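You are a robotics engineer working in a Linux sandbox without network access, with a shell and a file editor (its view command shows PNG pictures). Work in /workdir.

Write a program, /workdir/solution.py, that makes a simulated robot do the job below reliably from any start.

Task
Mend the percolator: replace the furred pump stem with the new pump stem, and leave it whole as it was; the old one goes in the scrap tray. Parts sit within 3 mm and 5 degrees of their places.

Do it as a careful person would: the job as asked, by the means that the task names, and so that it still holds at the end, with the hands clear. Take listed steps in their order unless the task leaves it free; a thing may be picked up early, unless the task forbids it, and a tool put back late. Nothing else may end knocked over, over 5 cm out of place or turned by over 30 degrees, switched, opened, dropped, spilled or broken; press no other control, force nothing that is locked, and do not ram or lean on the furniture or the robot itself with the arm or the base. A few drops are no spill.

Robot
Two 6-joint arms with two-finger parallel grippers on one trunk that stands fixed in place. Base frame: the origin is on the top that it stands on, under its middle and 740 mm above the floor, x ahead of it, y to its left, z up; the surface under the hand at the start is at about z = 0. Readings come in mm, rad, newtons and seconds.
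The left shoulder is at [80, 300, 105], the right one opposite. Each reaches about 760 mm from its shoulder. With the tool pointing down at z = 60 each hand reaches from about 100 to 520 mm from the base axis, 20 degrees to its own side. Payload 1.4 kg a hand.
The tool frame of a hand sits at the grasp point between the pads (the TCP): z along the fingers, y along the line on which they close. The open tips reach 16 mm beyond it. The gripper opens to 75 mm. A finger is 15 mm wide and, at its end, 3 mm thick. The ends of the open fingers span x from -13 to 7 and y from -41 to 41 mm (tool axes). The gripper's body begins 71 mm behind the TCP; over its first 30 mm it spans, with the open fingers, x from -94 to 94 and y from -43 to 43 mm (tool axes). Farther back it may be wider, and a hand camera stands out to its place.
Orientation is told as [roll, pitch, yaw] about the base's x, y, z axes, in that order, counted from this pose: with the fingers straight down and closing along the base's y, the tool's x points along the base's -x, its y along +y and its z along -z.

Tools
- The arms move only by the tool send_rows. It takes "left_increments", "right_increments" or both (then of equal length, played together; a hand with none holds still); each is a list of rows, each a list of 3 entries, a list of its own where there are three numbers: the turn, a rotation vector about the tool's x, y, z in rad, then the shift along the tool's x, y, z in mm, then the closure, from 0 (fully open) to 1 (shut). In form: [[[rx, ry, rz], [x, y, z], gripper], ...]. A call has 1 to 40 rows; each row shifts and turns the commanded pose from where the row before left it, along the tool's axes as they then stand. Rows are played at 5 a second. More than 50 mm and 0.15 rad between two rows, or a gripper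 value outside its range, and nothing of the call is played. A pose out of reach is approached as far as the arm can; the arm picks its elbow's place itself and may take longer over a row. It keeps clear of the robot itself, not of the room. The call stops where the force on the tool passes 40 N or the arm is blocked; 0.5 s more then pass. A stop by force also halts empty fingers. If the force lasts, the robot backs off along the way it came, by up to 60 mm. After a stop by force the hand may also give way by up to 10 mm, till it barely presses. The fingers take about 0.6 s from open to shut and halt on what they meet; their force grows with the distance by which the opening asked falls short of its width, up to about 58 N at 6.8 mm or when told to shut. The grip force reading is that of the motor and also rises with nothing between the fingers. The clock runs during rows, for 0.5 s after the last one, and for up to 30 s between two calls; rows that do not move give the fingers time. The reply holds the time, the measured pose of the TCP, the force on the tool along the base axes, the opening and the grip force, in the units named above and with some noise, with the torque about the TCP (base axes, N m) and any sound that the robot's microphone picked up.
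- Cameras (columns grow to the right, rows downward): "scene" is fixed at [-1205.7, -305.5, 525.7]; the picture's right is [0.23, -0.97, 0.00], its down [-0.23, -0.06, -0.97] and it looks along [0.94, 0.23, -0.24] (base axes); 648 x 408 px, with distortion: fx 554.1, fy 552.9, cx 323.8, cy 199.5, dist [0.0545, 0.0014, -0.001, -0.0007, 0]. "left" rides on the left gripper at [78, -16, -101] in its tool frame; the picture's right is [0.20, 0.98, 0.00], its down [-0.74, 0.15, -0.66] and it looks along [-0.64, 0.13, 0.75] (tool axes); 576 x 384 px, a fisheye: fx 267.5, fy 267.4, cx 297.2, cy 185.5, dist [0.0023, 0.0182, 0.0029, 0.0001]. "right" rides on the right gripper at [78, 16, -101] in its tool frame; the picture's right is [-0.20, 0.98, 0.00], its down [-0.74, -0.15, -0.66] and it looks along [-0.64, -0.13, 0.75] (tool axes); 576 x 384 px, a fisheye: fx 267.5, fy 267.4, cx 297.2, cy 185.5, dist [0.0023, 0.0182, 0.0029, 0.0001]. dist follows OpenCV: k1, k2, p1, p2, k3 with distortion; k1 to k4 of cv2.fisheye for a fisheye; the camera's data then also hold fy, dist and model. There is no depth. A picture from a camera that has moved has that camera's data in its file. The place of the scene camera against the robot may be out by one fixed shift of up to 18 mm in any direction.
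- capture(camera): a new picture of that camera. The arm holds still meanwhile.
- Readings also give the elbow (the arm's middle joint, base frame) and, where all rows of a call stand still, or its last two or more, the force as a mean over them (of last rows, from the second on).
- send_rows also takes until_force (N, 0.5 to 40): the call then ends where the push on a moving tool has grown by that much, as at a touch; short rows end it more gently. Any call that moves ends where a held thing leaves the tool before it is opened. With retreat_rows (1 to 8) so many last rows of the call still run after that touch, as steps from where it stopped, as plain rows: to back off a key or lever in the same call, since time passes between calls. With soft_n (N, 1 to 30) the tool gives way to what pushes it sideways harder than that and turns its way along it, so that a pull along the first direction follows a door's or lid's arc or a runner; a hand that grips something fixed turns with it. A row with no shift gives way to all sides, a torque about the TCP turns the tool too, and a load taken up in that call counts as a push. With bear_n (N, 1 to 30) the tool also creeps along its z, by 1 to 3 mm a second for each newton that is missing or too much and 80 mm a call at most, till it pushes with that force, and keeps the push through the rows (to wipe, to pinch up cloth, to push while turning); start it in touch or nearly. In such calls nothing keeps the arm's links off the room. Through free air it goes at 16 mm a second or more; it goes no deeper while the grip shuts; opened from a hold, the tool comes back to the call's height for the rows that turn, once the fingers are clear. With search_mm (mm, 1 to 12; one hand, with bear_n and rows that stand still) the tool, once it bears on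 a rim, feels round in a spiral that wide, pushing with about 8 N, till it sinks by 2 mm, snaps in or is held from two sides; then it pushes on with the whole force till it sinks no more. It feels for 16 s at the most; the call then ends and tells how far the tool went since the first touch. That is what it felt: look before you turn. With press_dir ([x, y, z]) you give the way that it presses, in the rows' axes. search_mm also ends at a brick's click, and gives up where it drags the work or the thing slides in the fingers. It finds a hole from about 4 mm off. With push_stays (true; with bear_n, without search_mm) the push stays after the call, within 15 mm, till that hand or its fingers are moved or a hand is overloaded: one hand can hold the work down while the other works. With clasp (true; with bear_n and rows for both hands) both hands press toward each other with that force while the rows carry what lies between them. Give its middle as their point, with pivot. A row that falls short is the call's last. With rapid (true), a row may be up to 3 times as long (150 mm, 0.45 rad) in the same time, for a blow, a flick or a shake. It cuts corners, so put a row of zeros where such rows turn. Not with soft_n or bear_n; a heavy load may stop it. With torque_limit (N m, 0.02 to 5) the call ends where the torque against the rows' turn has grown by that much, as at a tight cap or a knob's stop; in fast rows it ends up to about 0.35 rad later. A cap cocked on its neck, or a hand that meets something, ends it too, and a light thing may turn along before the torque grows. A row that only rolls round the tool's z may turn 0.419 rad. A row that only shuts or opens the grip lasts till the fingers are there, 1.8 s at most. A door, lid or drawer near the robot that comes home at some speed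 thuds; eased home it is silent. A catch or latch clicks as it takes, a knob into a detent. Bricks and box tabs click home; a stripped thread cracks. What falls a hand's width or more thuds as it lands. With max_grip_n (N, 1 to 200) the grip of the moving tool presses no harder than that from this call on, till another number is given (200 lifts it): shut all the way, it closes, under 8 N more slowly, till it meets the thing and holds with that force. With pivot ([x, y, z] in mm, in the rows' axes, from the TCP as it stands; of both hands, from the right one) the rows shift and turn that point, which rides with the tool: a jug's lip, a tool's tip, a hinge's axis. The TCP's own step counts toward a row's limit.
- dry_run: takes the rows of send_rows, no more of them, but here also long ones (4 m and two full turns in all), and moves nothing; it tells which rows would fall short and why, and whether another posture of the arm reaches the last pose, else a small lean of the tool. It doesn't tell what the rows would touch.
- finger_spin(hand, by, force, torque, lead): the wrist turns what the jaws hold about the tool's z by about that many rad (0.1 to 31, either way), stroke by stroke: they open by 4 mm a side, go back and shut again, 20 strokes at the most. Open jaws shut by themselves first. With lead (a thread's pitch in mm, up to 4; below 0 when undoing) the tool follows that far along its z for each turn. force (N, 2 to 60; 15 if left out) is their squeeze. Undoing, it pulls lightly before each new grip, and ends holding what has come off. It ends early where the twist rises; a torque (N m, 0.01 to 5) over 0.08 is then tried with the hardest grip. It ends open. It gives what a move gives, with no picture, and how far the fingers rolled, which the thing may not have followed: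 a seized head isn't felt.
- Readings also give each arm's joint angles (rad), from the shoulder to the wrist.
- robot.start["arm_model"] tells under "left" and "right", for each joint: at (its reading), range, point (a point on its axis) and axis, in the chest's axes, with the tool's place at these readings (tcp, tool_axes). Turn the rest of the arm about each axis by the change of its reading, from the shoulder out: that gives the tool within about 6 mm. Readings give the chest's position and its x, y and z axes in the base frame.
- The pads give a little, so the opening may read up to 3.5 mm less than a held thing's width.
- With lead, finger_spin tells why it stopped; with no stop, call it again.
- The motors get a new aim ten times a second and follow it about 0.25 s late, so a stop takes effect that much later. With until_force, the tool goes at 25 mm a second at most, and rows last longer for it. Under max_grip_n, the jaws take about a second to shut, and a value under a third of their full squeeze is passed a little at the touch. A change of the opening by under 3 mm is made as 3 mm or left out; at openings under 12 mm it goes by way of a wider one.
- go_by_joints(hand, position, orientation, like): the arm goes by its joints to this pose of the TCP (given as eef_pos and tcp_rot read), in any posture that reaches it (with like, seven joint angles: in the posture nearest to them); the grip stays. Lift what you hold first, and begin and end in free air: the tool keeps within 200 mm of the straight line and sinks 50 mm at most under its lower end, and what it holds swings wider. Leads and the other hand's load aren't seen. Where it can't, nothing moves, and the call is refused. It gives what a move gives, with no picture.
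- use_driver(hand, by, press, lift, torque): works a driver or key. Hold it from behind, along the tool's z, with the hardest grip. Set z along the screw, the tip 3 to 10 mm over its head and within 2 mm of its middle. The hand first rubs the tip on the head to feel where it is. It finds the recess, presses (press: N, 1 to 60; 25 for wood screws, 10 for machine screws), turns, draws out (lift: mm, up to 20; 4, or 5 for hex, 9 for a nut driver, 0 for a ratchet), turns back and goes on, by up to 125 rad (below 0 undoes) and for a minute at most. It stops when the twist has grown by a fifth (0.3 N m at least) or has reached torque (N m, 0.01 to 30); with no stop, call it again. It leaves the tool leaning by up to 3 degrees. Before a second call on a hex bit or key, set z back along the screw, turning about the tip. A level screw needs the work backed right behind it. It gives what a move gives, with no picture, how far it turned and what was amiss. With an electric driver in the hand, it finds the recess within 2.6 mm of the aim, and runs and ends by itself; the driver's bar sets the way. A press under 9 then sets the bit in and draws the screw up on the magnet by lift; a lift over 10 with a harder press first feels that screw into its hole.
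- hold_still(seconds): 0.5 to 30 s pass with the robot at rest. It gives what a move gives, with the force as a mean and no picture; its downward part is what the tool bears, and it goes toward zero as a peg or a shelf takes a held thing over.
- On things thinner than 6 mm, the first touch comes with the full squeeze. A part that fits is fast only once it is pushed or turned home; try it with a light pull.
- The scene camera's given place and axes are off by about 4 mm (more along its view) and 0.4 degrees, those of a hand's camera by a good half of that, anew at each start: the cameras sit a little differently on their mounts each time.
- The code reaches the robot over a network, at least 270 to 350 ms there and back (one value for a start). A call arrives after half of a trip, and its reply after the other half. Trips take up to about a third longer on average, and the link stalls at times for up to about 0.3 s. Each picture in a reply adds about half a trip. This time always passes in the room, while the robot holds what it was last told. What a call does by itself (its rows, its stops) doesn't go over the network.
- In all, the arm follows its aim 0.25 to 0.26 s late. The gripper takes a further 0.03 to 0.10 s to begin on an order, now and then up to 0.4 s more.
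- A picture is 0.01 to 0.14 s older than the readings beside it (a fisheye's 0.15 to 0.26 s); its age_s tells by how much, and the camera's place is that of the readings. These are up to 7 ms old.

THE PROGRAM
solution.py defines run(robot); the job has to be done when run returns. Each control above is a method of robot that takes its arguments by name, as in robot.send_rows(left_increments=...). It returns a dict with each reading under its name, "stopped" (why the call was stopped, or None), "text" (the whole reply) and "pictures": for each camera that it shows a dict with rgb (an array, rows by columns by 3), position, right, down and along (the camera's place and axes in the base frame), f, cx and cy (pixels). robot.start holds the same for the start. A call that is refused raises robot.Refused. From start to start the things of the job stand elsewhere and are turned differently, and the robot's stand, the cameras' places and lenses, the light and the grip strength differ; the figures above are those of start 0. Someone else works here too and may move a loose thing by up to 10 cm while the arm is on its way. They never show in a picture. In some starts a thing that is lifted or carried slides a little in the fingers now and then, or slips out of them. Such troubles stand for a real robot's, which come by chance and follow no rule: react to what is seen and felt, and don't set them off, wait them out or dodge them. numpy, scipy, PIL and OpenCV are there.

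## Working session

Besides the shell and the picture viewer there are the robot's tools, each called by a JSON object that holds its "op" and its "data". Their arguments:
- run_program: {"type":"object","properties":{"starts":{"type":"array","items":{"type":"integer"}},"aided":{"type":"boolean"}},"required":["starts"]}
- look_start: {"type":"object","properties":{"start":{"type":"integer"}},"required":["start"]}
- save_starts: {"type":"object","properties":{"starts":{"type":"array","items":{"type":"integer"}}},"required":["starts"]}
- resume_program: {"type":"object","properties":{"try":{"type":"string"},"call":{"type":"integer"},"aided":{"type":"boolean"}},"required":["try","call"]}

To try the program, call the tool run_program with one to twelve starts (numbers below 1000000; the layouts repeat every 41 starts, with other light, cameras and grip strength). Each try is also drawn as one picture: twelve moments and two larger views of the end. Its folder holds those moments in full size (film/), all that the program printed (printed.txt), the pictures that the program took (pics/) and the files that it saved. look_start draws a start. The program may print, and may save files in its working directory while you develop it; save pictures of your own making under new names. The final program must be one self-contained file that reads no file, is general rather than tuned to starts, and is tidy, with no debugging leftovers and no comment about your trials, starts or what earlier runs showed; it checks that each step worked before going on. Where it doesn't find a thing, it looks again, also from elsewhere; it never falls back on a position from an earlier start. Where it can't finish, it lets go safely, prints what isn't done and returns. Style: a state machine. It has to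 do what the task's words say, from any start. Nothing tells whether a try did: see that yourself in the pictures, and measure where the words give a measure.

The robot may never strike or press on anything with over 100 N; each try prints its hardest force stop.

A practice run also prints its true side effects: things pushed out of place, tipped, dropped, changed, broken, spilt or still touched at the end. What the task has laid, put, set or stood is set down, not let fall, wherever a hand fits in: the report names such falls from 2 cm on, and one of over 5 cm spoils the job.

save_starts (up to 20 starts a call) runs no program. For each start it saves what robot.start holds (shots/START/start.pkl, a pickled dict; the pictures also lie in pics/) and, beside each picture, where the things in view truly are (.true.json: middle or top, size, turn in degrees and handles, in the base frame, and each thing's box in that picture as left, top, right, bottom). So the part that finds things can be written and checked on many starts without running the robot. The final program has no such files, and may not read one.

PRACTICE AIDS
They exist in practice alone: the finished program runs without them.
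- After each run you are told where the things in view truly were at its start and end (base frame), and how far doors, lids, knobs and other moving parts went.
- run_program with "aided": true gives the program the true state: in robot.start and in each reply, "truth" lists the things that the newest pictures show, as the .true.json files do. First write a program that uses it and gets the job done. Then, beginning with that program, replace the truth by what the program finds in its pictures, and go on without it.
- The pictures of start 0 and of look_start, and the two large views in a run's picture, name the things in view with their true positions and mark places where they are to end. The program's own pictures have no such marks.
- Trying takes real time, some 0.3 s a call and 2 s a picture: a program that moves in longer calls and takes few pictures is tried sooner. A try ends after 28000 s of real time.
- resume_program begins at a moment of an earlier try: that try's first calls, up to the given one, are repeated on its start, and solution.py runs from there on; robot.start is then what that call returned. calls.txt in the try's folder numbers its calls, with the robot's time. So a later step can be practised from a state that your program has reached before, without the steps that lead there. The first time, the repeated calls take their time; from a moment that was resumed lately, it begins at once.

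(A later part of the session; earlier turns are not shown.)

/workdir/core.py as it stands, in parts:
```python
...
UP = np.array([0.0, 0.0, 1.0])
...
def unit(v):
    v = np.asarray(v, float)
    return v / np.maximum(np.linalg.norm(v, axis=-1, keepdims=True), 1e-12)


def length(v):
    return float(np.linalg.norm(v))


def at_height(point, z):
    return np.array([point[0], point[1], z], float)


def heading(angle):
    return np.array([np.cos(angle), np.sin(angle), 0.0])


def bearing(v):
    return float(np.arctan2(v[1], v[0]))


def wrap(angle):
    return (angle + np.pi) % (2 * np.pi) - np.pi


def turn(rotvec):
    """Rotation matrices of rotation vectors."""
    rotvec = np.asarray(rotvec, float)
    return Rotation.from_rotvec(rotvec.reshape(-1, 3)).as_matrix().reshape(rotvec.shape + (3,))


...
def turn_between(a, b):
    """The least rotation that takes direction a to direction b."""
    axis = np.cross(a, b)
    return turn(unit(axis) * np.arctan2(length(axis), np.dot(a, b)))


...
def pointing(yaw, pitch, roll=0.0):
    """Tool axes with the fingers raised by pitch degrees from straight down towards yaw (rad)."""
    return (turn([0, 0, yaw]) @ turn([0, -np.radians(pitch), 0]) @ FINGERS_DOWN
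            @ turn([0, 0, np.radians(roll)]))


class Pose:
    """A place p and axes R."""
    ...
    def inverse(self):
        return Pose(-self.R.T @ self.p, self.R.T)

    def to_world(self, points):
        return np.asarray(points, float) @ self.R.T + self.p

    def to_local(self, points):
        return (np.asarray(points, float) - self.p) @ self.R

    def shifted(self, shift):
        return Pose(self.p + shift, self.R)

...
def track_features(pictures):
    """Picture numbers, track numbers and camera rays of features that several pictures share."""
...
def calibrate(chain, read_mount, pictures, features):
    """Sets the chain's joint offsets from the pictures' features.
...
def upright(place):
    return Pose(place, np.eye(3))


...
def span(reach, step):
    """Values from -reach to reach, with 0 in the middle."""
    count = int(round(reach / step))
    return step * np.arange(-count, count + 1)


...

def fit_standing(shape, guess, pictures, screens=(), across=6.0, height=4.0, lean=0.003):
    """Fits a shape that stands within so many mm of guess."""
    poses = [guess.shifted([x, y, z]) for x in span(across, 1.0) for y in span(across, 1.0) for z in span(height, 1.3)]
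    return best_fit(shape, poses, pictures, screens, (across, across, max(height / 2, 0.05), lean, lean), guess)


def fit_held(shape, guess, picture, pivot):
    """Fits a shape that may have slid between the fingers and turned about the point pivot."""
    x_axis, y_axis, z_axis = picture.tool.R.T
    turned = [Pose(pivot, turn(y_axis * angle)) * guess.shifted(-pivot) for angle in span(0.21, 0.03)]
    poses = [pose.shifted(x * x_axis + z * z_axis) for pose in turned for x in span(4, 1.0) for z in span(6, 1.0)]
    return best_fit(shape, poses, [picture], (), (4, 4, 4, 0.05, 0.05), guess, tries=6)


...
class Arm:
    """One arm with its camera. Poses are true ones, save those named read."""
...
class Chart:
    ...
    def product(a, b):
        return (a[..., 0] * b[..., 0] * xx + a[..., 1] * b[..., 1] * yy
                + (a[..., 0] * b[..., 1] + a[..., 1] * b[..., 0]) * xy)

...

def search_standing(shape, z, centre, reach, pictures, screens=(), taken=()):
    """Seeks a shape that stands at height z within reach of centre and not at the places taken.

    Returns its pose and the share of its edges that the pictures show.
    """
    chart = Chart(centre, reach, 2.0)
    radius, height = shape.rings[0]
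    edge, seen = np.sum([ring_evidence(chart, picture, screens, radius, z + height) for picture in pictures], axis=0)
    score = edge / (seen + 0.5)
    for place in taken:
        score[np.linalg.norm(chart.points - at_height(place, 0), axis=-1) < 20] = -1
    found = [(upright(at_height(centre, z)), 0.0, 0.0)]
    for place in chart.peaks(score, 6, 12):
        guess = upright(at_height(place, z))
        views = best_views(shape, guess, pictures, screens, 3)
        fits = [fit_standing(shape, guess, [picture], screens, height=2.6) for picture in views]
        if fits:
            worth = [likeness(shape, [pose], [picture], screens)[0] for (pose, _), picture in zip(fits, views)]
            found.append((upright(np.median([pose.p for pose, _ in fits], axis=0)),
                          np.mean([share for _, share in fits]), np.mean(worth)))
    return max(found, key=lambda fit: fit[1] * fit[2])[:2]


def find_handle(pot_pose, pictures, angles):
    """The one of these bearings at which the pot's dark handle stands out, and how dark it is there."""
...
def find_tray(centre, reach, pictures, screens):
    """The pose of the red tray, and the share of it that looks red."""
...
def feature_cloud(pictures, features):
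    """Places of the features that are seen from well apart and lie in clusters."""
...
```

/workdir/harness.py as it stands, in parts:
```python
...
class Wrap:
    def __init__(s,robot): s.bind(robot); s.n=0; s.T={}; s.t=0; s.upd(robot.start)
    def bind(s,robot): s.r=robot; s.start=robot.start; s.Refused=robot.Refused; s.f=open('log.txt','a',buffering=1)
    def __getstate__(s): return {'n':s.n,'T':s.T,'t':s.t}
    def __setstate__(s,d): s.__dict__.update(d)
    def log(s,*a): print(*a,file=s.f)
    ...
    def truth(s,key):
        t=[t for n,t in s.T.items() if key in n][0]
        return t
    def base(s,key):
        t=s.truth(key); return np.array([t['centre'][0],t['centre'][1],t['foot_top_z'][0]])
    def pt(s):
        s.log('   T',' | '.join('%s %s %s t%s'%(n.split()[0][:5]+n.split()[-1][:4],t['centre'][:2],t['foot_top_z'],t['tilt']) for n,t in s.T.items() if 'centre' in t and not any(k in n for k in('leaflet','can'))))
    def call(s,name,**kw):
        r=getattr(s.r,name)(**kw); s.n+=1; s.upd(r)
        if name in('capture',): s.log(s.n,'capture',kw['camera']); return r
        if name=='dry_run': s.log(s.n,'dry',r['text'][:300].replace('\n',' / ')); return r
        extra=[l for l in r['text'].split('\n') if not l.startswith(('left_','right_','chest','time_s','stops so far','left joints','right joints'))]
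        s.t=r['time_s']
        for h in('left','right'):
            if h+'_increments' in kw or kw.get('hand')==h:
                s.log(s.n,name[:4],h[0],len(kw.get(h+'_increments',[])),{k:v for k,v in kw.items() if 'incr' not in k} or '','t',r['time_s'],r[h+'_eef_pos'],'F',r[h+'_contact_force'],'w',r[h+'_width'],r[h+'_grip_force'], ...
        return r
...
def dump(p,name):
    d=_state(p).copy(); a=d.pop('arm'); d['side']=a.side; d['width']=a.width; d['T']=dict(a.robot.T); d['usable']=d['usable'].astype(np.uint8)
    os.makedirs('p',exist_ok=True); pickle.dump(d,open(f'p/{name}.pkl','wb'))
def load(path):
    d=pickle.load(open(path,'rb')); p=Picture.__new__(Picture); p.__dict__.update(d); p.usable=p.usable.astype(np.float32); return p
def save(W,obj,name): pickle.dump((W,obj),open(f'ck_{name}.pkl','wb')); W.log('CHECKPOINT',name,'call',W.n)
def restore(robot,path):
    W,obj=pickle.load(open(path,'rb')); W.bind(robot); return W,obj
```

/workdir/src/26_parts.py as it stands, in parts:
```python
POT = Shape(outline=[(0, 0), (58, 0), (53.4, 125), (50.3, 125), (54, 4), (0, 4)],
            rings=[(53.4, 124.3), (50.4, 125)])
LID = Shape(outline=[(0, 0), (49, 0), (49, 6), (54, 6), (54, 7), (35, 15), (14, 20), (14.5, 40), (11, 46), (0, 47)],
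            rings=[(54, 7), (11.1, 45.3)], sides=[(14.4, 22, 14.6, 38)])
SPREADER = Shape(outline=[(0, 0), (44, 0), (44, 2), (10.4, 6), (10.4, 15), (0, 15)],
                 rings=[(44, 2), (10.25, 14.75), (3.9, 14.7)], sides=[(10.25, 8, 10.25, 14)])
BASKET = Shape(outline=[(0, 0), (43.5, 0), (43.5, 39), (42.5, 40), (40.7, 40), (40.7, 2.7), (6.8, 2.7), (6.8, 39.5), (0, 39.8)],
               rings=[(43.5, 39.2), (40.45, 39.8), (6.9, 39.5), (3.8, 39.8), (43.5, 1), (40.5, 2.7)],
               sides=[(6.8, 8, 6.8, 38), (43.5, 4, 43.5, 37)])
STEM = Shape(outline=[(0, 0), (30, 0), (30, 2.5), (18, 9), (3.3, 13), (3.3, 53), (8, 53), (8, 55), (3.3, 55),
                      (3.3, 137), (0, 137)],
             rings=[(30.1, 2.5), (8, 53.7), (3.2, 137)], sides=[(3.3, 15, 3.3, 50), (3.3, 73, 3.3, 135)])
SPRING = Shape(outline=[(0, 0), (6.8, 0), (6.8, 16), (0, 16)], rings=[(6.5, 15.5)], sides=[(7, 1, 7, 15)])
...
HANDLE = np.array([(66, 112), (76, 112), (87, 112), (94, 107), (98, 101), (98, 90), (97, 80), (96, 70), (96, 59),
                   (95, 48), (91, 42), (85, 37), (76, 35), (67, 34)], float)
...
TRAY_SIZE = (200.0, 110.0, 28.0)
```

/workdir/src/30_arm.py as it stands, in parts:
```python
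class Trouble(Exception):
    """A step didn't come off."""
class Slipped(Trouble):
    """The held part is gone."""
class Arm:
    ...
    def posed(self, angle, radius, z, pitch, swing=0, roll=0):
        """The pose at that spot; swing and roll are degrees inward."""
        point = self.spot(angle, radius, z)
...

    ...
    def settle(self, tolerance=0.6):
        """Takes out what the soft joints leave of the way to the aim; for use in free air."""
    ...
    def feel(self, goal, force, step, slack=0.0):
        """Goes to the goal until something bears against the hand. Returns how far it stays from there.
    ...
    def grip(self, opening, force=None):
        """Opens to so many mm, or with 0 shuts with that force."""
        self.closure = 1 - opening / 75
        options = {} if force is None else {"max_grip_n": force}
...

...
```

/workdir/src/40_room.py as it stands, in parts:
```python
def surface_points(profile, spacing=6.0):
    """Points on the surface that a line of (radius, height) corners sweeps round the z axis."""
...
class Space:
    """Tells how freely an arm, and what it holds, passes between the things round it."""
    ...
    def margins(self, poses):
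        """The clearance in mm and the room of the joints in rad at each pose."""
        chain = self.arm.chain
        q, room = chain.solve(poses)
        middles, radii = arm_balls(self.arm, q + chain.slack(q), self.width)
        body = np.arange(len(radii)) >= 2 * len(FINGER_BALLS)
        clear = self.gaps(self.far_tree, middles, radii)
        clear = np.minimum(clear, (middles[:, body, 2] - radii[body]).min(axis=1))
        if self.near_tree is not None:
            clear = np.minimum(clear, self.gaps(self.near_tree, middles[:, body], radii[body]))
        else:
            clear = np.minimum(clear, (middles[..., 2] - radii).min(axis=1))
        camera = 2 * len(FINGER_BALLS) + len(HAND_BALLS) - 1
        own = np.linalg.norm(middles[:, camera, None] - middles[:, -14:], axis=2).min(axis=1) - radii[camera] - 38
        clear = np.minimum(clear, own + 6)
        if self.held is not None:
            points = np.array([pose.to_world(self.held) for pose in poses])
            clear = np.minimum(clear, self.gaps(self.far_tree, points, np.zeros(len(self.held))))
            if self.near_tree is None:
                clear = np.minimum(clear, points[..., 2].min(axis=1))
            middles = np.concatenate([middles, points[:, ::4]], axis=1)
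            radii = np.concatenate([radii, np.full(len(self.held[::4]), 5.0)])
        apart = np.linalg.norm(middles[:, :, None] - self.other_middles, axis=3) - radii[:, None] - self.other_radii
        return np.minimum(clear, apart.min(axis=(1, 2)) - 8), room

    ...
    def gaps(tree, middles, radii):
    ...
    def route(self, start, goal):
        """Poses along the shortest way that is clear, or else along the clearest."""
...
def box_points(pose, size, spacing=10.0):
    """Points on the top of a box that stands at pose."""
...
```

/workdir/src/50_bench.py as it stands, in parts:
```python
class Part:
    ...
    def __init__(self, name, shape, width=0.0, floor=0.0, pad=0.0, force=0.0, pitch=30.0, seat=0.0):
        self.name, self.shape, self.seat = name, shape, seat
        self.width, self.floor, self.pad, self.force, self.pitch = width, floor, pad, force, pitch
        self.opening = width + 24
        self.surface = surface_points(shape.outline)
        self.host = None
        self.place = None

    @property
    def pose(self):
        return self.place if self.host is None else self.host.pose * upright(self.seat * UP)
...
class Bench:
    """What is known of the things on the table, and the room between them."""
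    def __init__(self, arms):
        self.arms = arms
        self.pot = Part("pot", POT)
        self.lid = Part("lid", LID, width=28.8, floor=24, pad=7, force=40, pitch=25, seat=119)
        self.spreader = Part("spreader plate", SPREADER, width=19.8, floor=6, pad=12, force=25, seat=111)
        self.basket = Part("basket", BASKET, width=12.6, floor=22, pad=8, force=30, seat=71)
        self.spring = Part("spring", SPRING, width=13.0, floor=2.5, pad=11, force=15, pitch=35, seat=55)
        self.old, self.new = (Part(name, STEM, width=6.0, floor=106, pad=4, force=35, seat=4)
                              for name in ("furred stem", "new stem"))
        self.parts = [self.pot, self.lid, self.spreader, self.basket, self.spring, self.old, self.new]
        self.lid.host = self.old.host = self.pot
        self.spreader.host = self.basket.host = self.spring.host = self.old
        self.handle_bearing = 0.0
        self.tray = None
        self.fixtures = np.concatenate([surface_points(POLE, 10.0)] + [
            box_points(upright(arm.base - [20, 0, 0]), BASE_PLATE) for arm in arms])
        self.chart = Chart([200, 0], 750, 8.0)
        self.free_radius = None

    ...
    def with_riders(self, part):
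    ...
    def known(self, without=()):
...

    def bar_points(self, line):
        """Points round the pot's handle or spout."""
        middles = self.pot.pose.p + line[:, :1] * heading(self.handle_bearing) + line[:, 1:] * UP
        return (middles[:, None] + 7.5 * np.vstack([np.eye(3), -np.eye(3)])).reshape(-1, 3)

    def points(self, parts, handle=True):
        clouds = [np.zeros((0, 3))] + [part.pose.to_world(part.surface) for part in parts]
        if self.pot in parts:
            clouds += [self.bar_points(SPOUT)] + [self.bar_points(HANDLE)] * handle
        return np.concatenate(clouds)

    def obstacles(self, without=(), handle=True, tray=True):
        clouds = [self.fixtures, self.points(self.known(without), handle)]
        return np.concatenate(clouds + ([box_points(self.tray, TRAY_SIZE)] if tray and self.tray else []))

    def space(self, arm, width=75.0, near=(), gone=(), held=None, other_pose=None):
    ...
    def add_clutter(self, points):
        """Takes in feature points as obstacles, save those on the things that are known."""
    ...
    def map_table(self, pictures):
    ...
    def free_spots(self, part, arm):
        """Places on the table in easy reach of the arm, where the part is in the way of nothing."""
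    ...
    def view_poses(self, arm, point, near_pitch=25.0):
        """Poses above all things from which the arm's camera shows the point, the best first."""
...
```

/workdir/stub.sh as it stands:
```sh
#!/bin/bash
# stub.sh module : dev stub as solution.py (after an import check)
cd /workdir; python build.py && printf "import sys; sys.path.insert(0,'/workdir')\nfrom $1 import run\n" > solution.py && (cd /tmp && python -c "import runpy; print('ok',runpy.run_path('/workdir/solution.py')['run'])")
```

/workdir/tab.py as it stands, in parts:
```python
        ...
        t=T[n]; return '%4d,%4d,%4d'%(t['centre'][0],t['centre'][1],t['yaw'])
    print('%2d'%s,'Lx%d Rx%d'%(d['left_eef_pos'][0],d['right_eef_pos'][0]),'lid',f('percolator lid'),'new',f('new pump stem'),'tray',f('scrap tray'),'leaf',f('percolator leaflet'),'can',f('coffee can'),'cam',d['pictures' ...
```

```bash
cd /workdir && python - <<'E'
p='/workdir/src/40_room.py'
s=open(p).read()
s=s.replace('''            clear = np.minimum(clear, self.gaps(self.near_tree, middles[:, body], radii[body]))
        else:
            clear = np.minimum(clear, (middles[..., 2] - radii).min(axis=1))
''','''            clear = np.minimum(clear, self.gaps(self.near_tree, middles[:, body], radii[body]))
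''').replace('''            if self.near_tree is None:
                clear = np.minimum(clear, points[..., 2].min(axis=1))
''','')
open(p,'w').write(s)
E
cat > src/55_plan.py <<'E'
class Move:
    """An arm's errand: a part goes onto a host, or to a spot on the table or in the tray.

    The hand keeps its pitch; the swings turn it from straight outward where it takes and gives the part.
    """

    def __init__(self, arm, part, pitch, take_swing, give_swing=0.0, host=None, spot=None):
        self.arm, self.part, self.host, self.spot = arm, part, host, spot
        self.pitch, self.take_swing, self.give_swing = pitch, take_swing, give_swing

    def grasp(self, base):
        return self.part.grasp(base, self.arm.outward(base) + self.take_swing, self.pitch)


class Planner:
    """Chooses the next move, and how to make it with the most room."""

    PITCHES = np.arange(10, 71, 5)
    SWINGS = np.radians([0, -15, 15, -30, 30, -45, 45, -60, 60])
    LEAST_EASE = 6.0

    def __init__(self, bench):
        self.bench = bench

    def lift(self, part, base, host):
        """How far a part at base has to rise to be clear of its host."""
        bench = self.bench
        if host is None:
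            return 35.0
        return max(bench.top(host.root, bench.with_riders(part)) + 12 - base[2], 35.0)

    def ways(self, arm, part, base, host):
        """For each pitch, the merit of the best swing of a hand on the part at base, and that swing."""
        bench = self.bench
        near = [] if host is None else bench.with_riders(host.root)
        space = bench.space(arm, part.opening, near, bench.with_riders(part), other_pose=bench.other(arm).rest)
        lift = self.lift(part, base, host) * UP
        grasps = [part.grasp(base, arm.outward(base) + swing, pitch) for pitch in self.PITCHES for swing in self.SWINGS]
        ease = space.ease([[grasp, grasp.shifted(lift / 2), grasp.shifted(1.1 * lift + 10 * UP)] for grasp in grasps])
        ease = ease.reshape(len(self.PITCHES), -1)
        usable = (ease > self.LEAST_EASE) & (self.PITCHES[:, None] <= (70 if host is None else 50))
        merit = np.where(usable, ease - 8 * np.abs(self.SWINGS), -np.inf)
        return merit.max(axis=1) - 0.15 * np.abs(self.PITCHES - part.pitch), self.SWINGS[merit.argmax(axis=1)]

    def direct(self, part, host=None, spot=None):
        """The best move of a part onto its host or to a spot, or None."""
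        base = spot if host is None else host.pose.p + part.seat * UP
        moves = []
        for arm in self.bench.arms:
            (take, take_swing), (give, give_swing) = (self.ways(arm, part, part.pose.p, part.host),
                                                      self.ways(arm, part, base, host))
            i = np.argmax(take + give)
            moves.append((take[i] + give[i], Move(arm, part, self.PITCHES[i], take_swing[i], give_swing[i], host, spot)))
        merit, move = max(moves, key=lambda entry: entry[0])
        return move if merit > -np.inf else None

    def handiness(self, arm, part, spots):
        """How easily the arm works on the part at each of these spots."""
        bench = self.bench
        holds = [(part, 0), (part, 40)] + [(bench.spring, 55), (bench.spring, 170)] * (part.shape is STEM)
        space = bench.space(arm, 75.0, gone=bench.with_riders(part), other_pose=bench.other(arm).rest)
        return space.ease([[held.grasp(spot + z * UP, arm.outward(spot), held.pitch) for held, z in holds]
                           for spot in spots])

    def to_table(self, part, user, wish, carriers, taken=None):
        """The best move of a part to a spot near wish that is handy for the arm user, or None.

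        taken is the move that the part is already held for.
        """
        bench, moves = self.bench, []
        spots = bench.free_spots(part, user)
        if not len(spots):
            return None
        worth = self.handiness(user, part, spots) - 0.04 * np.linalg.norm(spots - wish, axis=1)
        for arm in carriers:
            if taken is None:
                take, swings = self.ways(arm, part, part.pose.p, part.host)
            else:
                take, swings = np.where(self.PITCHES == taken.pitch, 0, -np.inf), 0 * self.PITCHES
            space = bench.space(arm, part.opening, gone=bench.with_riders(part), other_pose=bench.other(arm).rest)
            for i in np.argsort(-take)[:min(5, np.isfinite(take).sum())]:
                grasps = [part.grasp(spot, arm.outward(spot), self.PITCHES[i]) for spot in spots]
                ease = space.ease([[grasp, grasp.shifted(50 * UP)] for grasp in grasps])
                merit = np.where(ease > self.LEAST_EASE, take[i] + ease + worth, -np.inf)
                moves.append((merit.max(), Move(arm, part, self.PITCHES[i], swings[i], spot=spots[merit.argmax()])))
        merit, move = max(moves, key=lambda entry: entry[0], default=(-np.inf, None))
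        return move if merit > -np.inf else None

    def worker(self):
        """The arm that best reaches into the pot."""
        bench = self.bench
        base = bench.pot.pose.p + bench.old.seat * UP
        return max(bench.arms, key=lambda arm: self.ways(arm, bench.old, base, bench.pot)[0].max()
                   - 8 * np.dot(heading(bench.handle_bearing), unit(arm.base - base)))

    def aside(self, part, users, carriers=None, taken=None):
        """A move that puts a part on the table: stems towards the tray, the rest out of the way."""
        for user in users:
            wish = at_height(self.bench.tray.p, 0) if part.shape is STEM else user.spot(-40, 280, 0)
            move = self.to_table(part, user, wish, carriers or self.bench.arms, taken)
            if move is not None:
                return move
        raise Trouble(f"there is no way to put the {part.name} aside")

    def next_move(self):
        """The next move of the job, or None when it is done."""
        bench = self.bench
        worker = self.worker()
        users = [worker, bench.other(worker)]
        if bench.old.host is bench.pot:
            return self.aside(next(part for part in (bench.lid, bench.spreader, bench.basket, bench.old)
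                                   if part.host is not None), users)
        for part, host in bench.assembly:
            if part.host is not host:
                for loose in (part.root, host.root):
                    if loose.shape is STEM and self.handiness(worker, loose, [loose.pose.p])[0] < 12:
                        if part is bench.spring and loose.shifts < 2:
                            loose.shifts += 1
                            return self.aside(loose, users)
                return self.direct(part, host) or self.aside(part.root, users)
        if not bench.in_tray(bench.old):
            users.sort(key=lambda arm: length(arm.base - bench.tray.p))
            return self.direct(bench.old, spot=at_height(bench.tray.p, TRAY_FLOOR)) or self.aside(bench.old, users)
        return None

    def handle_grasp(self, arm, other_pose):
        """The arm's best pose on the pot's handle, while the other arm is at other_pose."""
        bench = self.bench
        other = bench.other(arm)
        space = Space(arm, HANDLE_OPENING, other, other_pose, bench.obstacles(handle=False), bench.bar_points(HANDLE))
        grasps, costs = [], []
        for z, pitch, swing in itertools.product((75, 90), range(20, 71, 10), range(-90, 91, 15)):
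            axes = pointing(bench.handle_bearing + np.pi + np.radians(swing), pitch)
            grasps.append(Pose(bench.pot.pose.p + 97.5 * heading(bench.handle_bearing) + z * UP - 5 * axes[:, 2], axes))
            costs.append(0.08 * abs(swing) + 0.05 * abs(pitch - 50))
        ease = space.ease([[grasp, grasp.shifted(-45 * grasp.R[:, 2])] for grasp in grasps])
        if ease.max() < 3:
            raise Trouble("there is no room for a hand on the pot's handle")
        return grasps[np.argmax(np.where(ease >= 3, ease - costs, -np.inf))]
E
python - <<'E'
p='/workdir/src/50_bench.py'
s=open(p).read()
s=s.replace('''        self.place = None

''','''        self.place = None
        self.shifts = 0

''',1)
s=s.replace('''        self.handle_bearing = 0.0
''','''        self.assembly = [(self.spring, self.new), (self.new, self.pot), (self.basket, self.new),
                         (self.spreader, self.new), (self.lid, self.pot)]
        self.handle_bearing = 0.0
''')
s=s.replace('''    def bar_points(self, line):''','''    def in_tray(self, part):
        return part.host is None and np.all(np.abs(self.tray.to_local(part.pose.p)[:2]) < np.array(TRAY_SIZE[:2]) / 2 - 25)

    def bar_points(self, line):''')
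s=s.replace('''handle=True, tray=True):
        clouds = [self.fixtures, self.points(self.known(without), handle)]
        return np.concatenate(clouds + ([box_points(self.tray, TRAY_SIZE)] if tray and self.tray else []))
''','''handle=True):
        clouds = [self.fixtures, self.points(self.known(without), handle)]
        return np.concatenate(clouds + ([box_points(self.tray, TRAY_SIZE)] if self.tray else []))
''')
open(p,'w').write(s)
p='/workdir/src/26_parts.py'
s=open(p).read()
s+='''TRAY_FLOOR = 4.0
HANDLE_OPENING = 44.0
'''
open(p,'w').write(s)
E
cat > src/60_job.py <<'E'
FOUND = 0.5  # the share of a shape's edges that has to fit a picture
NUDGES = [(0, 0), (0, 0), (2.5, 0), (-2.5, 0), (0, 2.5), (0, -2.5), (4.5, 0), (-4.5, 0)]  # mm outward, sideways


class Job:
    """The state machine: each state is a method that returns the next state."""

    MOST_TROUBLES = 14

    def __init__(self, robot):
        self.robot = robot
        self.arms = [Arm(robot, side) for side in ("left", "right")]
        self.bench = Bench(self.arms)
        self.planner = Planner(self.bench)
        self.pictures, self.clutter = [], []
        self.move = None
        self.grip = None  # the held part's pose in the tool frame
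        self.holder = None  # the arm that holds the pot's handle
        self.target = None  # where the held part's base is to end
        self.nudges = 0
        self.troubles = 0

    def run(self, state):
        while state is not None:
            try:
                state = state()
            except (Trouble, self.robot.Refused) as trouble:
                print(f"{state.__name__}: {trouble}")
                self.troubles += 1
                if isinstance(trouble, Slipped):
                    self.lose_part()
                state = self.recover if self.troubles <= self.MOST_TROUBLES else self.give_up

    # Moving about

    def travel(self, arm, goal):
        """Takes an arm, and what it holds, to goal on a clear way."""
        bench, held, gone = self.bench, None, []
        if self.grip is not None:
            self.move.part.place = self.move.arm.pose * self.grip
            if arm is self.move.arm:
                gone = bench.with_riders(self.move.part)
                held = self.grip.to_world(surface_points(self.move.part.shape.outline, 12.0))
        width = arm.width if held is not None else max(arm.width, 75 * (1 - arm.closure))
        arm.move(*bench.space(arm, width, gone=gone, held=held).route(arm.aim, goal), step=30)
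        if length(arm.pose.p - goal.p) > 15:
            arm.aim = arm.pose
            raise Trouble(f"the {arm.side} arm didn't get through")

    def park(self, arm):
        if length(arm.aim.p - arm.rest.p) > 20:
            self.travel(arm, arm.rest)

    def holding_at(self, base):
        """The tool's pose that has the held part upright at base."""
        move = self.move
        axes = pointing(move.arm.outward(base) + move.give_swing, move.pitch)
        axes = turn_between((axes @ self.grip.R)[:, 2], UP) @ axes
        return Pose(base - axes @ self.grip.p, axes)

    # Looking

    def mark_of(self, part):
        """What shows best where a part is: the lid on a closed pot, else the lowest part of its stack."""
        bench = self.bench
        return bench.lid if part.root is bench.pot and bench.lid.host is bench.pot else part.root

    def follow(self, part, pictures, reach=130):
        """Seeks a part's stack round its last place and notes where it is. Tells whether it was found."""
        bench, root, mark = self.bench, part.root, self.mark_of(part)
        rise = 0 if mark is root else mark.seat
        taken = [other.pose.p for other in bench.known([root]) if other.host is None]
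        pose, share = search_standing(mark.shape, rise, root.place.p, reach, pictures,
                                      bench.screens(bench.with_riders(root)), taken)
        if share < FOUND:
            return False
        moved = length(pose.p[:2] - root.place.p[:2]) > 15
        root.place = upright(pose.p - rise * UP)
        if moved and root is bench.pot:
            bearings = bench.handle_bearing + np.radians(span(60, 2))
            found, dark = find_handle(root.place, pictures, bearings)
            bench.handle_bearing = found if dark > 0.5 else bench.handle_bearing
        return True

    def find(self, arm, part):
        """Looks for a part from one place after another. Returns the picture that shows it."""
        bench, mark = self.bench, self.mark_of(part)
        point = mark.pose.p + mark.shape.rings[0, 1] * UP
        lookers = [arm] + [bench.other(arm)] * (self.holder is None)
        for looker in lookers:
            if self.holder is None:
                self.park(bench.other(looker))
            used = []
            for pose in bench.view_poses(looker, point, part.pitch):
                if len(used) < 3 and all(length(pose.p - place) > 70 for place in used):
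                    used.append(pose.p)
                    looker.closure = 0.0
                    self.travel(looker, pose)
                    picture = looker.look()
                    if self.follow(part, [picture]):
                        return picture
        raise Trouble(f"the {part.name} isn't to be seen")

    def measure(self, part, picture, lean=0.003):
        """Fits a part that is about where it was thought to be; a thin one gets its height from its host."""
        bench = self.bench
        screens = bench.screens([part])
        if part.host is not None and part.shape.radius < 40:
            guess = self.measure(part.host, picture).shifted(part.seat * UP)
            pose, share = fit_standing(part.shape, upright(guess.p), [picture], screens, 3, 0, lean)
            return pose if share > FOUND else guess
        pose, share = fit_standing(part.shape, part.pose, [picture], screens, lean=lean)
        if share < FOUND:
            raise Trouble(f"the {part.name} isn't where it was")
        if part.host is None:
            part.place = upright(pose.p)
        return pose

    def check_grip(self, picture):
        """Notes how the held part sits in the fingers."""
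        arm, part = self.move.arm, self.move.part
        if arm.width < part.width - 4:
            raise Slipped(f"the {part.name} isn't in the hand")
        pose, share = fit_held(part.shape, picture.tool * self.grip, picture, picture.tool.to_world([0, 0, part.pad]))
        if share > FOUND:
            self.grip = picture.tool.inverse() * pose
        part.place = picture.tool * self.grip

    def lose_part(self):
        move = self.move
        move.part.place = upright(at_height((move.arm.pose * self.grip).p, 0))
        self.grip = None

    # States

    def survey(self):
        """Each arm looks round from above, which also shows how its joints differ from their readings."""
        for arm in self.arms:
            arm.move(Pose(at_height(arm.pose.p - [25, 0, 0], 165), pointing(0, 15)), arm.posed(*SURVEY_VIEWS[0]))
            pictures = []
            for _ in range(2):
                for view in SURVEY_VIEWS:
                    arm.move(arm.posed(*np.add(view, (8, 0, 15, 5, 0, 0) if len(pictures) >= len(SURVEY_VIEWS) else 0)), step=35)
                    pictures.append(arm.look())
                features = track_features(pictures)
                arm.mount, error = calibrate(arm.chain, arm.read_mount, pictures, features)
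                if error < 0.9:
                    break
            for picture in pictures:
                arm.locate(picture)
            self.pictures += pictures
            self.clutter.append(feature_cloud(pictures, features))
            arm.aim = arm.pose
            arm.move(*[arm.posed(angle, 220, 220, 22) for angle in (20, -10, -35)], arm.rest, step=35)
        return self.locate

    def locate(self):
        """Finds the pot, the new stem and the tray in the pictures so far."""
        bench, pictures, middle = self.bench, self.pictures, np.array([250.0, 0, 0])
        pose, share = search_standing(LID, bench.lid.seat, middle, 450, pictures)
        if share < FOUND:
            return self.look_round
        bench.pot.place = upright(at_height(pose.p, 0))
        bench.handle_bearing, dark = find_handle(bench.pot.place, pictures, np.radians(np.arange(0, 360, 2)))
        screens = bench.screens([bench.new])
        pose, share = search_standing(STEM, 0, middle, 450, pictures, screens, [bench.pot.place.p])
        tray, red = find_tray(middle, 450, pictures, screens)
        if share < FOUND or dark < 0.4 or red < 0.7:
            return self.look_round
        bench.new.place, bench.tray = upright(at_height(pose.p, 0)), tray
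        bench.add_clutter(np.concatenate(self.clutter))
        bench.map_table(pictures)
        return self.choose

    def look_round(self):
        """Takes more pictures, from other places than before."""
        self.troubles += 4
        if self.troubles > self.MOST_TROUBLES:
            raise Trouble("the pot, the new stem or the tray isn't to be seen")
        self.pictures = self.pictures if self.troubles <= 4 else []
        for arm in self.arms:
            angles = np.arange(-25, 90, 25) + self.troubles
            for angle in angles:
                arm.move(arm.posed(angle, 160 + 4 * self.troubles, 200, 12 + self.troubles / 2), step=35)
                self.pictures.append(arm.look())
            arm.move(*[arm.posed(angle, 200, 215, 20) for angle in angles[::-1]], arm.rest, step=35)
        return self.locate

    def choose(self):
        self.move = self.planner.next_move()
        if self.move is None:
            return self.finish
        return self.hold_pot if self.move.part.host is self.bench.pot and self.move.part is self.bench.lid else self.approach

    def hold_pot(self):
        """The other hand takes the handle, since the lid is a push fit."""
        bench, move = self.bench, self.move
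        arm, before = bench.other(move.arm), bench.pot.place.p
        picture = self.find(arm, bench.lid)
        if length(bench.pot.place.p - before) > 15:
            return self.choose
        self.park(move.arm)
        grasp = self.planner.handle_grasp(arm, move.grasp(bench.lid.pose.p))
        arm.closure = 1 - HANDLE_OPENING / 75
        self.travel(arm, grasp.shifted(-45 * grasp.R[:, 2]))
        self.holder = arm
        if arm.feel(grasp, 6, 8) > 10:
            raise Trouble("the hand met something at the handle")
        arm.settle(1.5)
        arm.grip(0, 30)
        if not 10 < arm.width < 26:
            raise Trouble("the hand missed the handle")
        return self.approach

    def let_go_of_pot(self):
        arm, self.holder = self.holder, None
        arm.grip(HANDLE_OPENING)
        arm.move(arm.aim.shifted(-45 * arm.aim.R[:, 2]), step=12)
        self.park(arm)

    def approach(self):
        """Sees that the part is still in its place, and puts the hand over it."""
        arm, part = self.move.arm, self.move.part
        before = part.pose.p
        self.find(arm, part)
        if length(part.pose.p - before) > 25 and self.holder is None:
            return self.choose
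        if self.holder is None:
            self.park(self.bench.other(arm))
        arm.closure = 0.0
        self.travel(arm, self.move.grasp(part.pose.p).shifted(self.hover() * UP))
        return self.grasp

    def hover(self):
        """How far over its grasp the hand is clear of the part's stack."""
        part = self.move.part
        return max(self.bench.top(part.root) + 12 - part.pose.p[2] - part.floor, 30)

    def grasp(self):
        arm, part = self.move.arm, self.move.part
        pose = self.measure(part, arm.look())
        grasp = self.move.grasp(pose.p)
        arm.closure = 1 - part.opening / 75
        arm.move(grasp.shifted(self.hover() * UP))
        arm.settle(1.0)
        if arm.feel(grasp, 5, 6) > 3:
            raise Trouble(f"the hand met something at the {part.name}")
        arm.settle()
        arm.grip(0, part.force)
        if abs(arm.width - part.width) > 3:
            raise Trouble(f"the fingers closed to {arm.width:.0f} mm on the {part.name}")
        self.grip = arm.pose.inverse() * upright(pose.p)
        self.grip.p[1] = 0
        return self.lift

    def lift(self):
        bench, arm, part = self.bench, self.move.arm, self.move.part
        host, rise = part.host, self.planner.lift(part, part.pose.p, part.host)
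        part.place, part.host = part.pose, None
        if arm.feel(arm.aim.shifted(rise * UP), 25 if part is bench.lid else 8, 6) > 5:
            raise Trouble(f"the {part.name} doesn't come off")
        picture = arm.look()
        self.check_grip(picture)
        if self.holder is not None:
            self.let_go_of_pot()
        self.nudges = 0
        return self.set_down if self.move.host is None else self.align

    def set_down(self):
        arm, spot = self.move.arm, self.move.spot
        self.travel(arm, self.holding_at(spot + 45 * UP))
        self.check_grip(arm.look())
        arm.move(self.holding_at(spot + 12 * UP), step=12)
        if not 0 < arm.feel(self.holding_at(spot - 14 * UP), 4, 3, slack=22) < 22:
            raise Trouble(f"the {self.move.part.name} didn't meet the table")
        return self.release

    def align(self):
        """Holds the part over its host, and measures both in one picture."""
        bench, move = self.bench, self.move
        arm, part, host = move.arm, move.part, move.host
        outward = heading(arm.outward(host.pose.p) + move.give_swing)
        top = bench.top(host.root)
        offset = -45 * outward + 15 * UP if part.shape is STEM else 25 * outward + 30 * UP
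        self.travel(arm, self.holding_at(at_height(host.pose.p, top) + offset))
        picture = arm.look()
        self.check_grip(picture)
        self.target = self.measure(host, picture).p + part.seat * UP
        if part.shape is STEM:
            arm.move(self.holding_at(at_height(self.target, top + 15)))
            if arm.feel(self.holding_at(self.target + 30 * UP), 4, 8) > 5:
                raise Trouble("the stem doesn't go into the pot")
            self.target = self.measure(host, arm.look()).p + part.seat * UP
        return self.seat

    def seat(self):
        """Lowers the part by feel; where it is blocked, it is lifted for another try."""
        bench, move = self.bench, self.move
        arm, part = move.arm, move.part
        yaw = arm.outward(self.target) + move.give_swing
        target = self.target + turn([0, 0, yaw]) @ [*NUDGES[self.nudges], 0]
        entry = 8 if part.shape is STEM else move.host.shape.height - part.seat
        over = max(entry, bench.top(move.host.root) - target[2]) * (part.shape is not STEM)
        arm.move(self.holding_at(target + max(over + 14, entry + 14) * UP), step=10)
        arm.move(self.holding_at(target + (entry + 6) * UP), step=4)
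        arm.settle(0.5)
        short = arm.feel(self.holding_at(target - 8 * UP), 3, 2, slack=13) - 8
        if part is bench.lid and short < 10:
            short = arm.feel(self.holding_at(target - 14 * UP), 22, 2, slack=30) - 14
        if short < 5:
            return self.release
        self.nudges += 1
        arm.move(arm.aim.shifted((over + 14 - short) * UP), step=6)
        if self.nudges == len(NUDGES):
            raise Trouble(f"the {part.name} doesn't go on")
        return self.align

    def release(self):
        bench, move = self.bench, self.move
        arm, part = move.arm, move.part
        part.place, part.host = upright((arm.pose * self.grip).p), move.host
        self.grip = None
        arm.grip(part.opening)
        arm.move(arm.aim.shifted(self.hover() * UP), step=10)
        return self.check

    def check(self):
        """Sees that the part is where it was put."""
        arm, part = self.move.arm, self.move.part
        picture = self.find(arm, part)
        pose = self.measure(part, picture, lean=0.05)
        return self.choose

    def recover(self):
        raise SystemExit

    def give_up(self):
        return None

    def finish(self):
        for arm in self.arms:
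            self.park(arm)
        return None


def run(robot):
    job = Job(robot)
    job.run(job.survey)
E
cat > devjob.py <<'E'
"""dev only: runs the Job with logs, picture dumps and checkpoints. conf.json: {"ck":path,"stop":n}"""
import harness,core,functools,sys,traceback
from harness import *
KEY={'pot':'percolator pot','lid':'percolator lid','spreader plate':'spreader','basket':'grounds','spring':'spring','furred stem':'furred','new stem':'new pump'}
W=None;J=None
def true_base(name):
    try: t=W.truth(KEY[name])
    except IndexError: return None
    p=np.array([*t['centre'][:2],t['foot_top_z'][0]],float)
    if name=='pot': p-=6*heading(np.radians(t['yaw']))
    return p
def nearest(shape,pose):
    c=[(n,true_base(n)) for n in KEY if {'pot':POT,'lid':LID,'spreader plate':SPREADER,'basket':BASKET,'spring':SPRING}.get(n,STEM) is shape]
    c=[(n,p) for n,p in c if p is not None]
    if not c: return '?',''
    n,p=min(c,key=lambda e:length(e[1]-pose.p)); return n,f"err {pose.p-p} tilt {W.truth(KEY[n])['tilt']}"
SH={id(v):k for k,v in vars(core).items() if isinstance(v,Shape)}
depth=[0]
def spy(name):
    f=getattr(core,name)
    def g(shape,*a,**k):
        depth[0]+=1
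        try: r=f(shape,*a,**k)
        finally: depth[0]-=1
        if not depth[0]:
            n,e=nearest(shape,r[0]); W.log(f'   {name[:8]} {SH[id(shape)]} {r[0].p} lean {np.degrees(r[0].R[:2,2])} q {r[1]:.2f} {e}')
            with open('fits.pkl','ab') as o: pickle.dump((W.last,name,SH[id(shape)],r[0],r[1]),o)
        return r
    setattr(core,name,g)
for n in('fit_standing','fit_held','search_standing'): spy(n)
_look=Arm.look
def look(a):
    p=_look(a); W.last=W.n
    if J.pictures or a.chain.offsets.any(): dump(p,str(W.n))
    return p
Arm.look=look
def run(robot):
    global W,J
    conf=json.load(open('/workdir/conf.json'))
    if conf.get('ck'):
        W,(J,state)=restore(robot,'/workdir/'+conf['ck'])
        fresh=Bench(J.arms)
        for p,f in zip(J.bench.parts,fresh.parts): p.__dict__.update({k:v for k,v in f.__dict__.items() if k not in('host','place','shifts','lying') or k not in p.__dict__})
        for o,f in((J,Job.__new__(Job)),): pass
        state=conf.get('state',state)
    else: W=Wrap(robot); J=Job(W); state='survey'
    count=[0]
    for name in STATES:
        def wrapped(self,f=getattr(Job,name),name=name):
            m=self.move
            if name in('choose','align','recover'):
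                if name=='choose':
                    for i,p in enumerate(self.pictures): dump(p,f's{p.arm.side[0]}{i%10}')
                    self.pictures=[]; count[0]+=1
                save(W,(self,name),f'{W.n}'); W.pt()
                if count[0]>conf.get('stop',99): return None
            W.log(f'== {name} call {W.n}',*([m.arm.side,m.part.name,'->',m.host.name if m.host else m.spot,'pitch',m.pitch,'swings',np.degrees([m.take_swing,m.give_swing])] if m and name in('approach','hold_pot') else []))
            try: return f(self)
            except Exception as e: W.log('!! ',name,repr(e)); raise
        wrapped.__name__=name; setattr(Job,name,wrapped)
    try: J.run(getattr(J,state))
    except SystemExit: pass
    W.pt()
    if 'truth' in robot.start and conf.get('final',1):
        W.log('END',W.n,W.t)
STATES=[n for n in 'survey locate look_round choose hold_pot approach grasp lift set_down align seat release check recover give_up finish'.split() if hasattr(Job,n)]
E
python - <<'E'
p='/workdir/harness.py'
s=open(p).read()
s=s.replace("""d['usable']=d['usable'].astype(np.uint8)
""","""d['usable']=cv2.imencode('.png',d['usable'].astype(np.uint8))[1]; d['rgb']=cv2.imencode('.png',d['rgb'])[1]
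""").replace("p.__dict__.update(d); p.usable","p.__dict__.update(d)\n    if p.rgb.ndim<3: p.rgb=cv2.imdecode(p.rgb,-1); p.usable=cv2.imdecode(p.usable,-1)\n    p.usable")
s=s.replace("s.n=0; s.T={}","s.n=0; s.last=0; s.T={}").replace("'t':s.t}","'t':s.t,'last':s.last}")
s=s.replace("*[e[:200] for e in extra])","*[e.replace('the force on the tool changed by as much as was asked; the commanded pose now lies on the row\\'s line, as far along as the tool got','TOUCH')[:200] for e in extra])")
open(p,'w').write(s)
E
echo '{}' > conf.json; ./stub.sh devjob
cat > t_plan.py <<'E'
"""offline: plans the whole job on all layouts with true positions"""
import sys,time
from harness import *
from tab import truth
class Rb: pass
def leaflet(t):
    a=np.radians(t['yaw']);c=np.array([*t['centre'][:2],0.]);u=heading(a);v=heading(a+np.pi/2); v=v*np.sign(v@c)
    return np.array([c+x*u+(-96+z*.5)*v+z*UP for x in np.arange(-210,211,15) for z in np.arange(0,266,15)]),c,u,v
def setup(s,shift=None):
    r=Rb(); r.start=pickle.load(open(f'shots/{s}/start.pkl','rb')); T=truth(s)
    extra={0:{'new pump stem':{'centre':[148,42]}}}; T={**extra.get(s,{}),**T}
    if 'new pump stem' not in T or 'percolator lid' not in T: return None
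    J=Job(r); B=J.bench
    for a in J.arms: a.aim=a.rest
    B.pot.place=upright([*T['percolator lid']['centre'][:2],0]); B.handle_bearing=np.radians(T['percolator lid']['yaw'])
    B.new.place=upright([*T['new pump stem']['centre'][:2],0]); B.tray=Pose([*T['scrap tray']['centre'][:2],0],turn([0,0,np.radians(T['scrap tray']['yaw'])]))
    L,c,u,v=leaflet(T['percolator leaflet']); B.fixtures=np.concatenate([B.fixtures,L,surface_points([(50,0),(50,140),(0,140)],15)+[*T['coffee can']['centre'][:2],0]])
    P=B.chart.points; bare=~((np.abs((P-c)@u)<215)&(np.abs((P-c)@v)<100))&(np.abs(P[...,1])<720)
    bare&=~np.all(np.abs(B.tray.to_local(P)[...,:2])<[104,60],axis=-1)
    if s in(0,5,26,31): bare&=(P[...,1]-P[...,0]<330)
    B.free_radius=ndimage.distance_transform_edt(bare)*8
    return J
def sim(J):
    B=J.bench; out=[]
    for k in range(16):
        m=J.planner.next_move()
        if m is None: return out
        txt=f"{m.arm.side[0].upper()}:{m.part.name[:4]}>{m.host.name[:3] if m.host else '%d,%d'%tuple(m.spot[:2])} {m.pitch}"+('/%d/%d'%tuple(np.degrees([m.take_swing,m.give_swing]).round()) if m.take_swing or m.give_swing else '')
        out.append(txt)
        if m.part is B.lid and m.part.host:
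            try: g=J.planner.handle_grasp(B.other(m.arm),m.grasp(B.lid.pose.p)); out.append('h%d/%d'%(np.degrees(np.arccos(-g.R[2,2])).round(),np.degrees(wrap(bearing(g.R[:,2])-B.handle_bearing-np.pi)).round()))
            except Trouble as e: out.append('!!HANDLE')
        if not B.view_poses(m.arm,J.mark_of(m.part).pose.p+J.mark_of(m.part).shape.rings[0,1]*UP): out.append('!!VIEW')
        m.part.host=m.host
        if m.host is None: m.part.place=upright(m.spot)
    return out+['!!LOOP']
if __name__=='__main__':
  for s in map(int,sys.argv[1:] or range(41)):
    J=setup(s)
    if J is None: continue
    t=time.time()
    try: print(s,' | '.join(sim(J)),'%.0fs'%(time.time()-t))
    except Trouble as e: print(s,'!!',e)
E
python t_plan.py 0 6 8 13 16 22 26 30
```

```text
ok <function run at 0x7fb5ce9cc540>
0 L:lid>282,461 25 | h60/15 | L:spre>417,429 30 | L:bask>257,108 30 | L:furr>369,321 35 | L:spri>new 35 | L:new >pot 35 | L:bask>new 30 | L:spre>new 30 | L:lid>pot 25 | L:furr>212,-141 30 5s
6 L:lid>257,491 25 | h50/-15 | L:spre>395,478 30 | L:bask>250,629 30 | L:furr>294,0 35 | L:spri>new 35/15/0 | L:new >pot 35 | L:bask>new 30 | L:spre>new 30 | L:lid>pot 25 | R:furr>400,-200 30 6s
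8 L:lid>257,490 25 | h40/0 | L:spre>395,478 30 | L:bask>249,628 30 | L:furr>367,76 35 | L:new >384,181 40/30/0 | L:spri>new 35 | L:new >pot 35 | L:bask>new 30 | L:spre>new 30 | L:lid>pot 25 | R:furr>400,-300 30 7s
13 R:lid>257,-490 30 | !!HANDLE | R:spre>395,-478 30 | R:bask>250,-628 30 | R:furr>431,-220 45 | R:new >272,-28 30/-30/0 | !!VIEW | R:spri>new 35 | R:new >pot 45 | R:bask>new 30 | R:spre>new 30 | R:lid>pot 30 | R:furr>300,-200 30 6s
16 L:lid>257,490 25 | h60/0 | L:spre>395,478 30 | L:bask>250,628 30 | L:furr>202,-52 35 | R:new >99,-78 30 | L:spri>new 35/0/-15 | L:new >pot 35 | L:bask>new 30 | L:spre>new 30 | L:lid>pot 25 | R:furr>350,-150 30 6s
22 L:lid>257,491 25 | h60/75 | L:spre>395,478 30 | L:bask>249,629 30 | L:furr>431,220 35 | L:spri>new 35 | L:new >pot 35 | L:bask>new 30 | L:spre>new 30 | L:lid>pot 25 | L:furr>334,-202 45 6s
26 L:lid>282,461 25 | h60/0 | L:spre>416,429 30 | L:bask>334,280 30 | L:furr>126,33 35 | L:new >431,220 25 | !!VIEW | L:new >431,220 30 | L:spri>new 35 | L:new >pot 35 | L:bask>new 30 | L:spre>new 30 | L:lid>pot 25 | L:furr>177,-106 30 7s
30 L:lid>257,490 25 | h50/0 | L:spre>395,478 30 | L:bask>250,628 30 | L:furr>143,-34 35 | L:new >329,242 55 | L:spri>new 35 | L:new >pot 35 | L:bask>new 30 | L:spre>new 30 | L:lid>pot 25 | R:furr>400,-300 30 6s
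```

{"op": "run_program", "data": {"starts": [6,0,8], "aided": true}}

```text
start 6: the program ran to its end; ended at 445 s after 223 calls; force stops 0; side effects: none; picture: runs/021_start6/film.png
truly, at the start (base frame, mm): percolator pot middle [321.0, 145.0, 63.0], turned -55.0 degrees; new pump stem middle [216.0, -125.0, 69.0], turned 72.0 degrees; percolator lid middle [318.0, 150.0, 143.0], turned -55.0 degrees; perc scrap top [400.0, -200.0, 4.0], turned -90.0 degrees; scrap tray middle [400.0, -200.0, 14.0], turned -90.0 degrees; percolator leaflet middle [588.0, 142.0, 133.0], turned -98.0 degrees; coffee can middle [720.0, -400.0, 70.0], turned -100.0 degrees
truly, at the end (base frame, mm): percolator pot middle [323.0, 144.0, 63.0], turned -54.0 degrees; new pump stem middle [320.0, 148.0, 73.0], turned 111.0 degrees; grounds basket middle [321.0, 148.0, 95.0], turned -51.0 degrees; spreader plate middle [374.0, 419.0, 8.0], turned 5.0 degrees; percolator lid middle [257.0, 490.0, 24.0], turned 20.0 degrees; furred pump stem middle [299.0, -6.0, 69.0], turned -75.0 degrees; perc scrap top [400.0, -200.0, 4.0], turned -90.0 degrees; percolator leaflet middle [588.0, 142.0, 133.0], turned -98.0 degrees; scrap tray middle [400.0, -200.0, 14.0], turned -90.0 degrees
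grasp: the spreader plate isn't where it was

start 0: the program ran to its end; ended at 421 s after 228 calls; force stops 0; side effects: perc stem is still touched; picture: runs/021_start0/film.png
truly, at the start (base frame, mm): percolator pot middle [403.0, 161.0, 63.0], turned -125.0 degrees; spreader plate middle [406.0, 166.0, 122.0], turned -125.0 degrees; percolator lid middle [406.0, 166.0, 143.0], turned -125.0 degrees; furred pump stem middle [406.0, 166.0, 73.0], turned -125.0 degrees; perc scrap top [212.0, -141.0, 4.0], turned -135.0 degrees; coffee can middle [297.0, -509.0, 70.0], turned -145.0 degrees; scrap tray middle [212.0, -141.0, 14.0], turned -135.0 degrees; percolator leaflet middle [580.0, -101.0, 133.0], turned -141.0 degrees
truly, at the end (base frame, mm): percolator pot middle [429.0, 186.0, 63.0], turned -140.0 degrees; new pump stem middle [353.0, 197.0, 179.0], turned -25.0 degrees; basket spring middle [96.0, 16.0, 7.0], turned -17.0 degrees; grounds basket middle [260.0, 108.0, 20.0], turned -142.0 degrees; percolator lid middle [286.0, 463.0, 24.0], turned -68.0 degrees; furred pump stem middle [96.0, -79.0, 69.0], turned 177.0 degrees; perc scrap top [212.0, -141.0, 4.0], turned -135.0 degrees; coffee can middle [297.0, -509.0, 70.0], turned -145.0 degrees; percolator leaflet middle [580.0, -101.0, 133.0], turned -141.0 degrees; scrap tray middle [212.0, -141.0, 14.0], turned -135.0 degrees
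align: the left arm didn't get through

start 8: the program ran to its end; ended at 472 s after 228 calls; force stops 0; side effects: none; picture: runs/021_start8/film.png
truly, at the start (base frame, mm): percolator pot middle [209.0, -25.0, 63.0], turned -102.0 degrees; new pump stem middle [238.0, -204.0, 69.0], turned 86.0 degrees; percolator lid middle [211.0, -19.0, 143.0], turned -102.0 degrees; perc scrap top [400.0, -300.0, 4.0], turned -90.0 degrees; scrap tray middle [400.0, -300.0, 14.0], turned -90.0 degrees; percolator leaflet middle [540.0, 48.0, 133.0], turned -107.0 degrees; coffee can middle [720.0, -500.0, 70.0], turned -100.0 degrees
truly, at the end (base frame, mm): percolator pot middle [209.0, -25.0, 63.0], turned -102.0 degrees; new pump stem middle [210.0, -17.0, 73.0], turned 149.0 degrees; basket spring middle [145.0, -89.0, 8.0], turned -31.0 degrees; grounds basket middle [337.0, 315.0, 20.0], turned -32.0 degrees; spreader plate middle [396.0, 478.0, 8.0], turned -7.0 degrees; percolator lid middle [256.0, 487.0, 24.0], turned 7.0 degrees; furred pump stem middle [376.0, 73.0, 69.0], turned -73.0 degrees; perc scrap top [400.0, -300.0, 4.0], turned -90.0 degrees; scrap tray middle [400.0, -300.0, 14.0], turned -90.0 degrees
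approach: the right arm didn't get through
```

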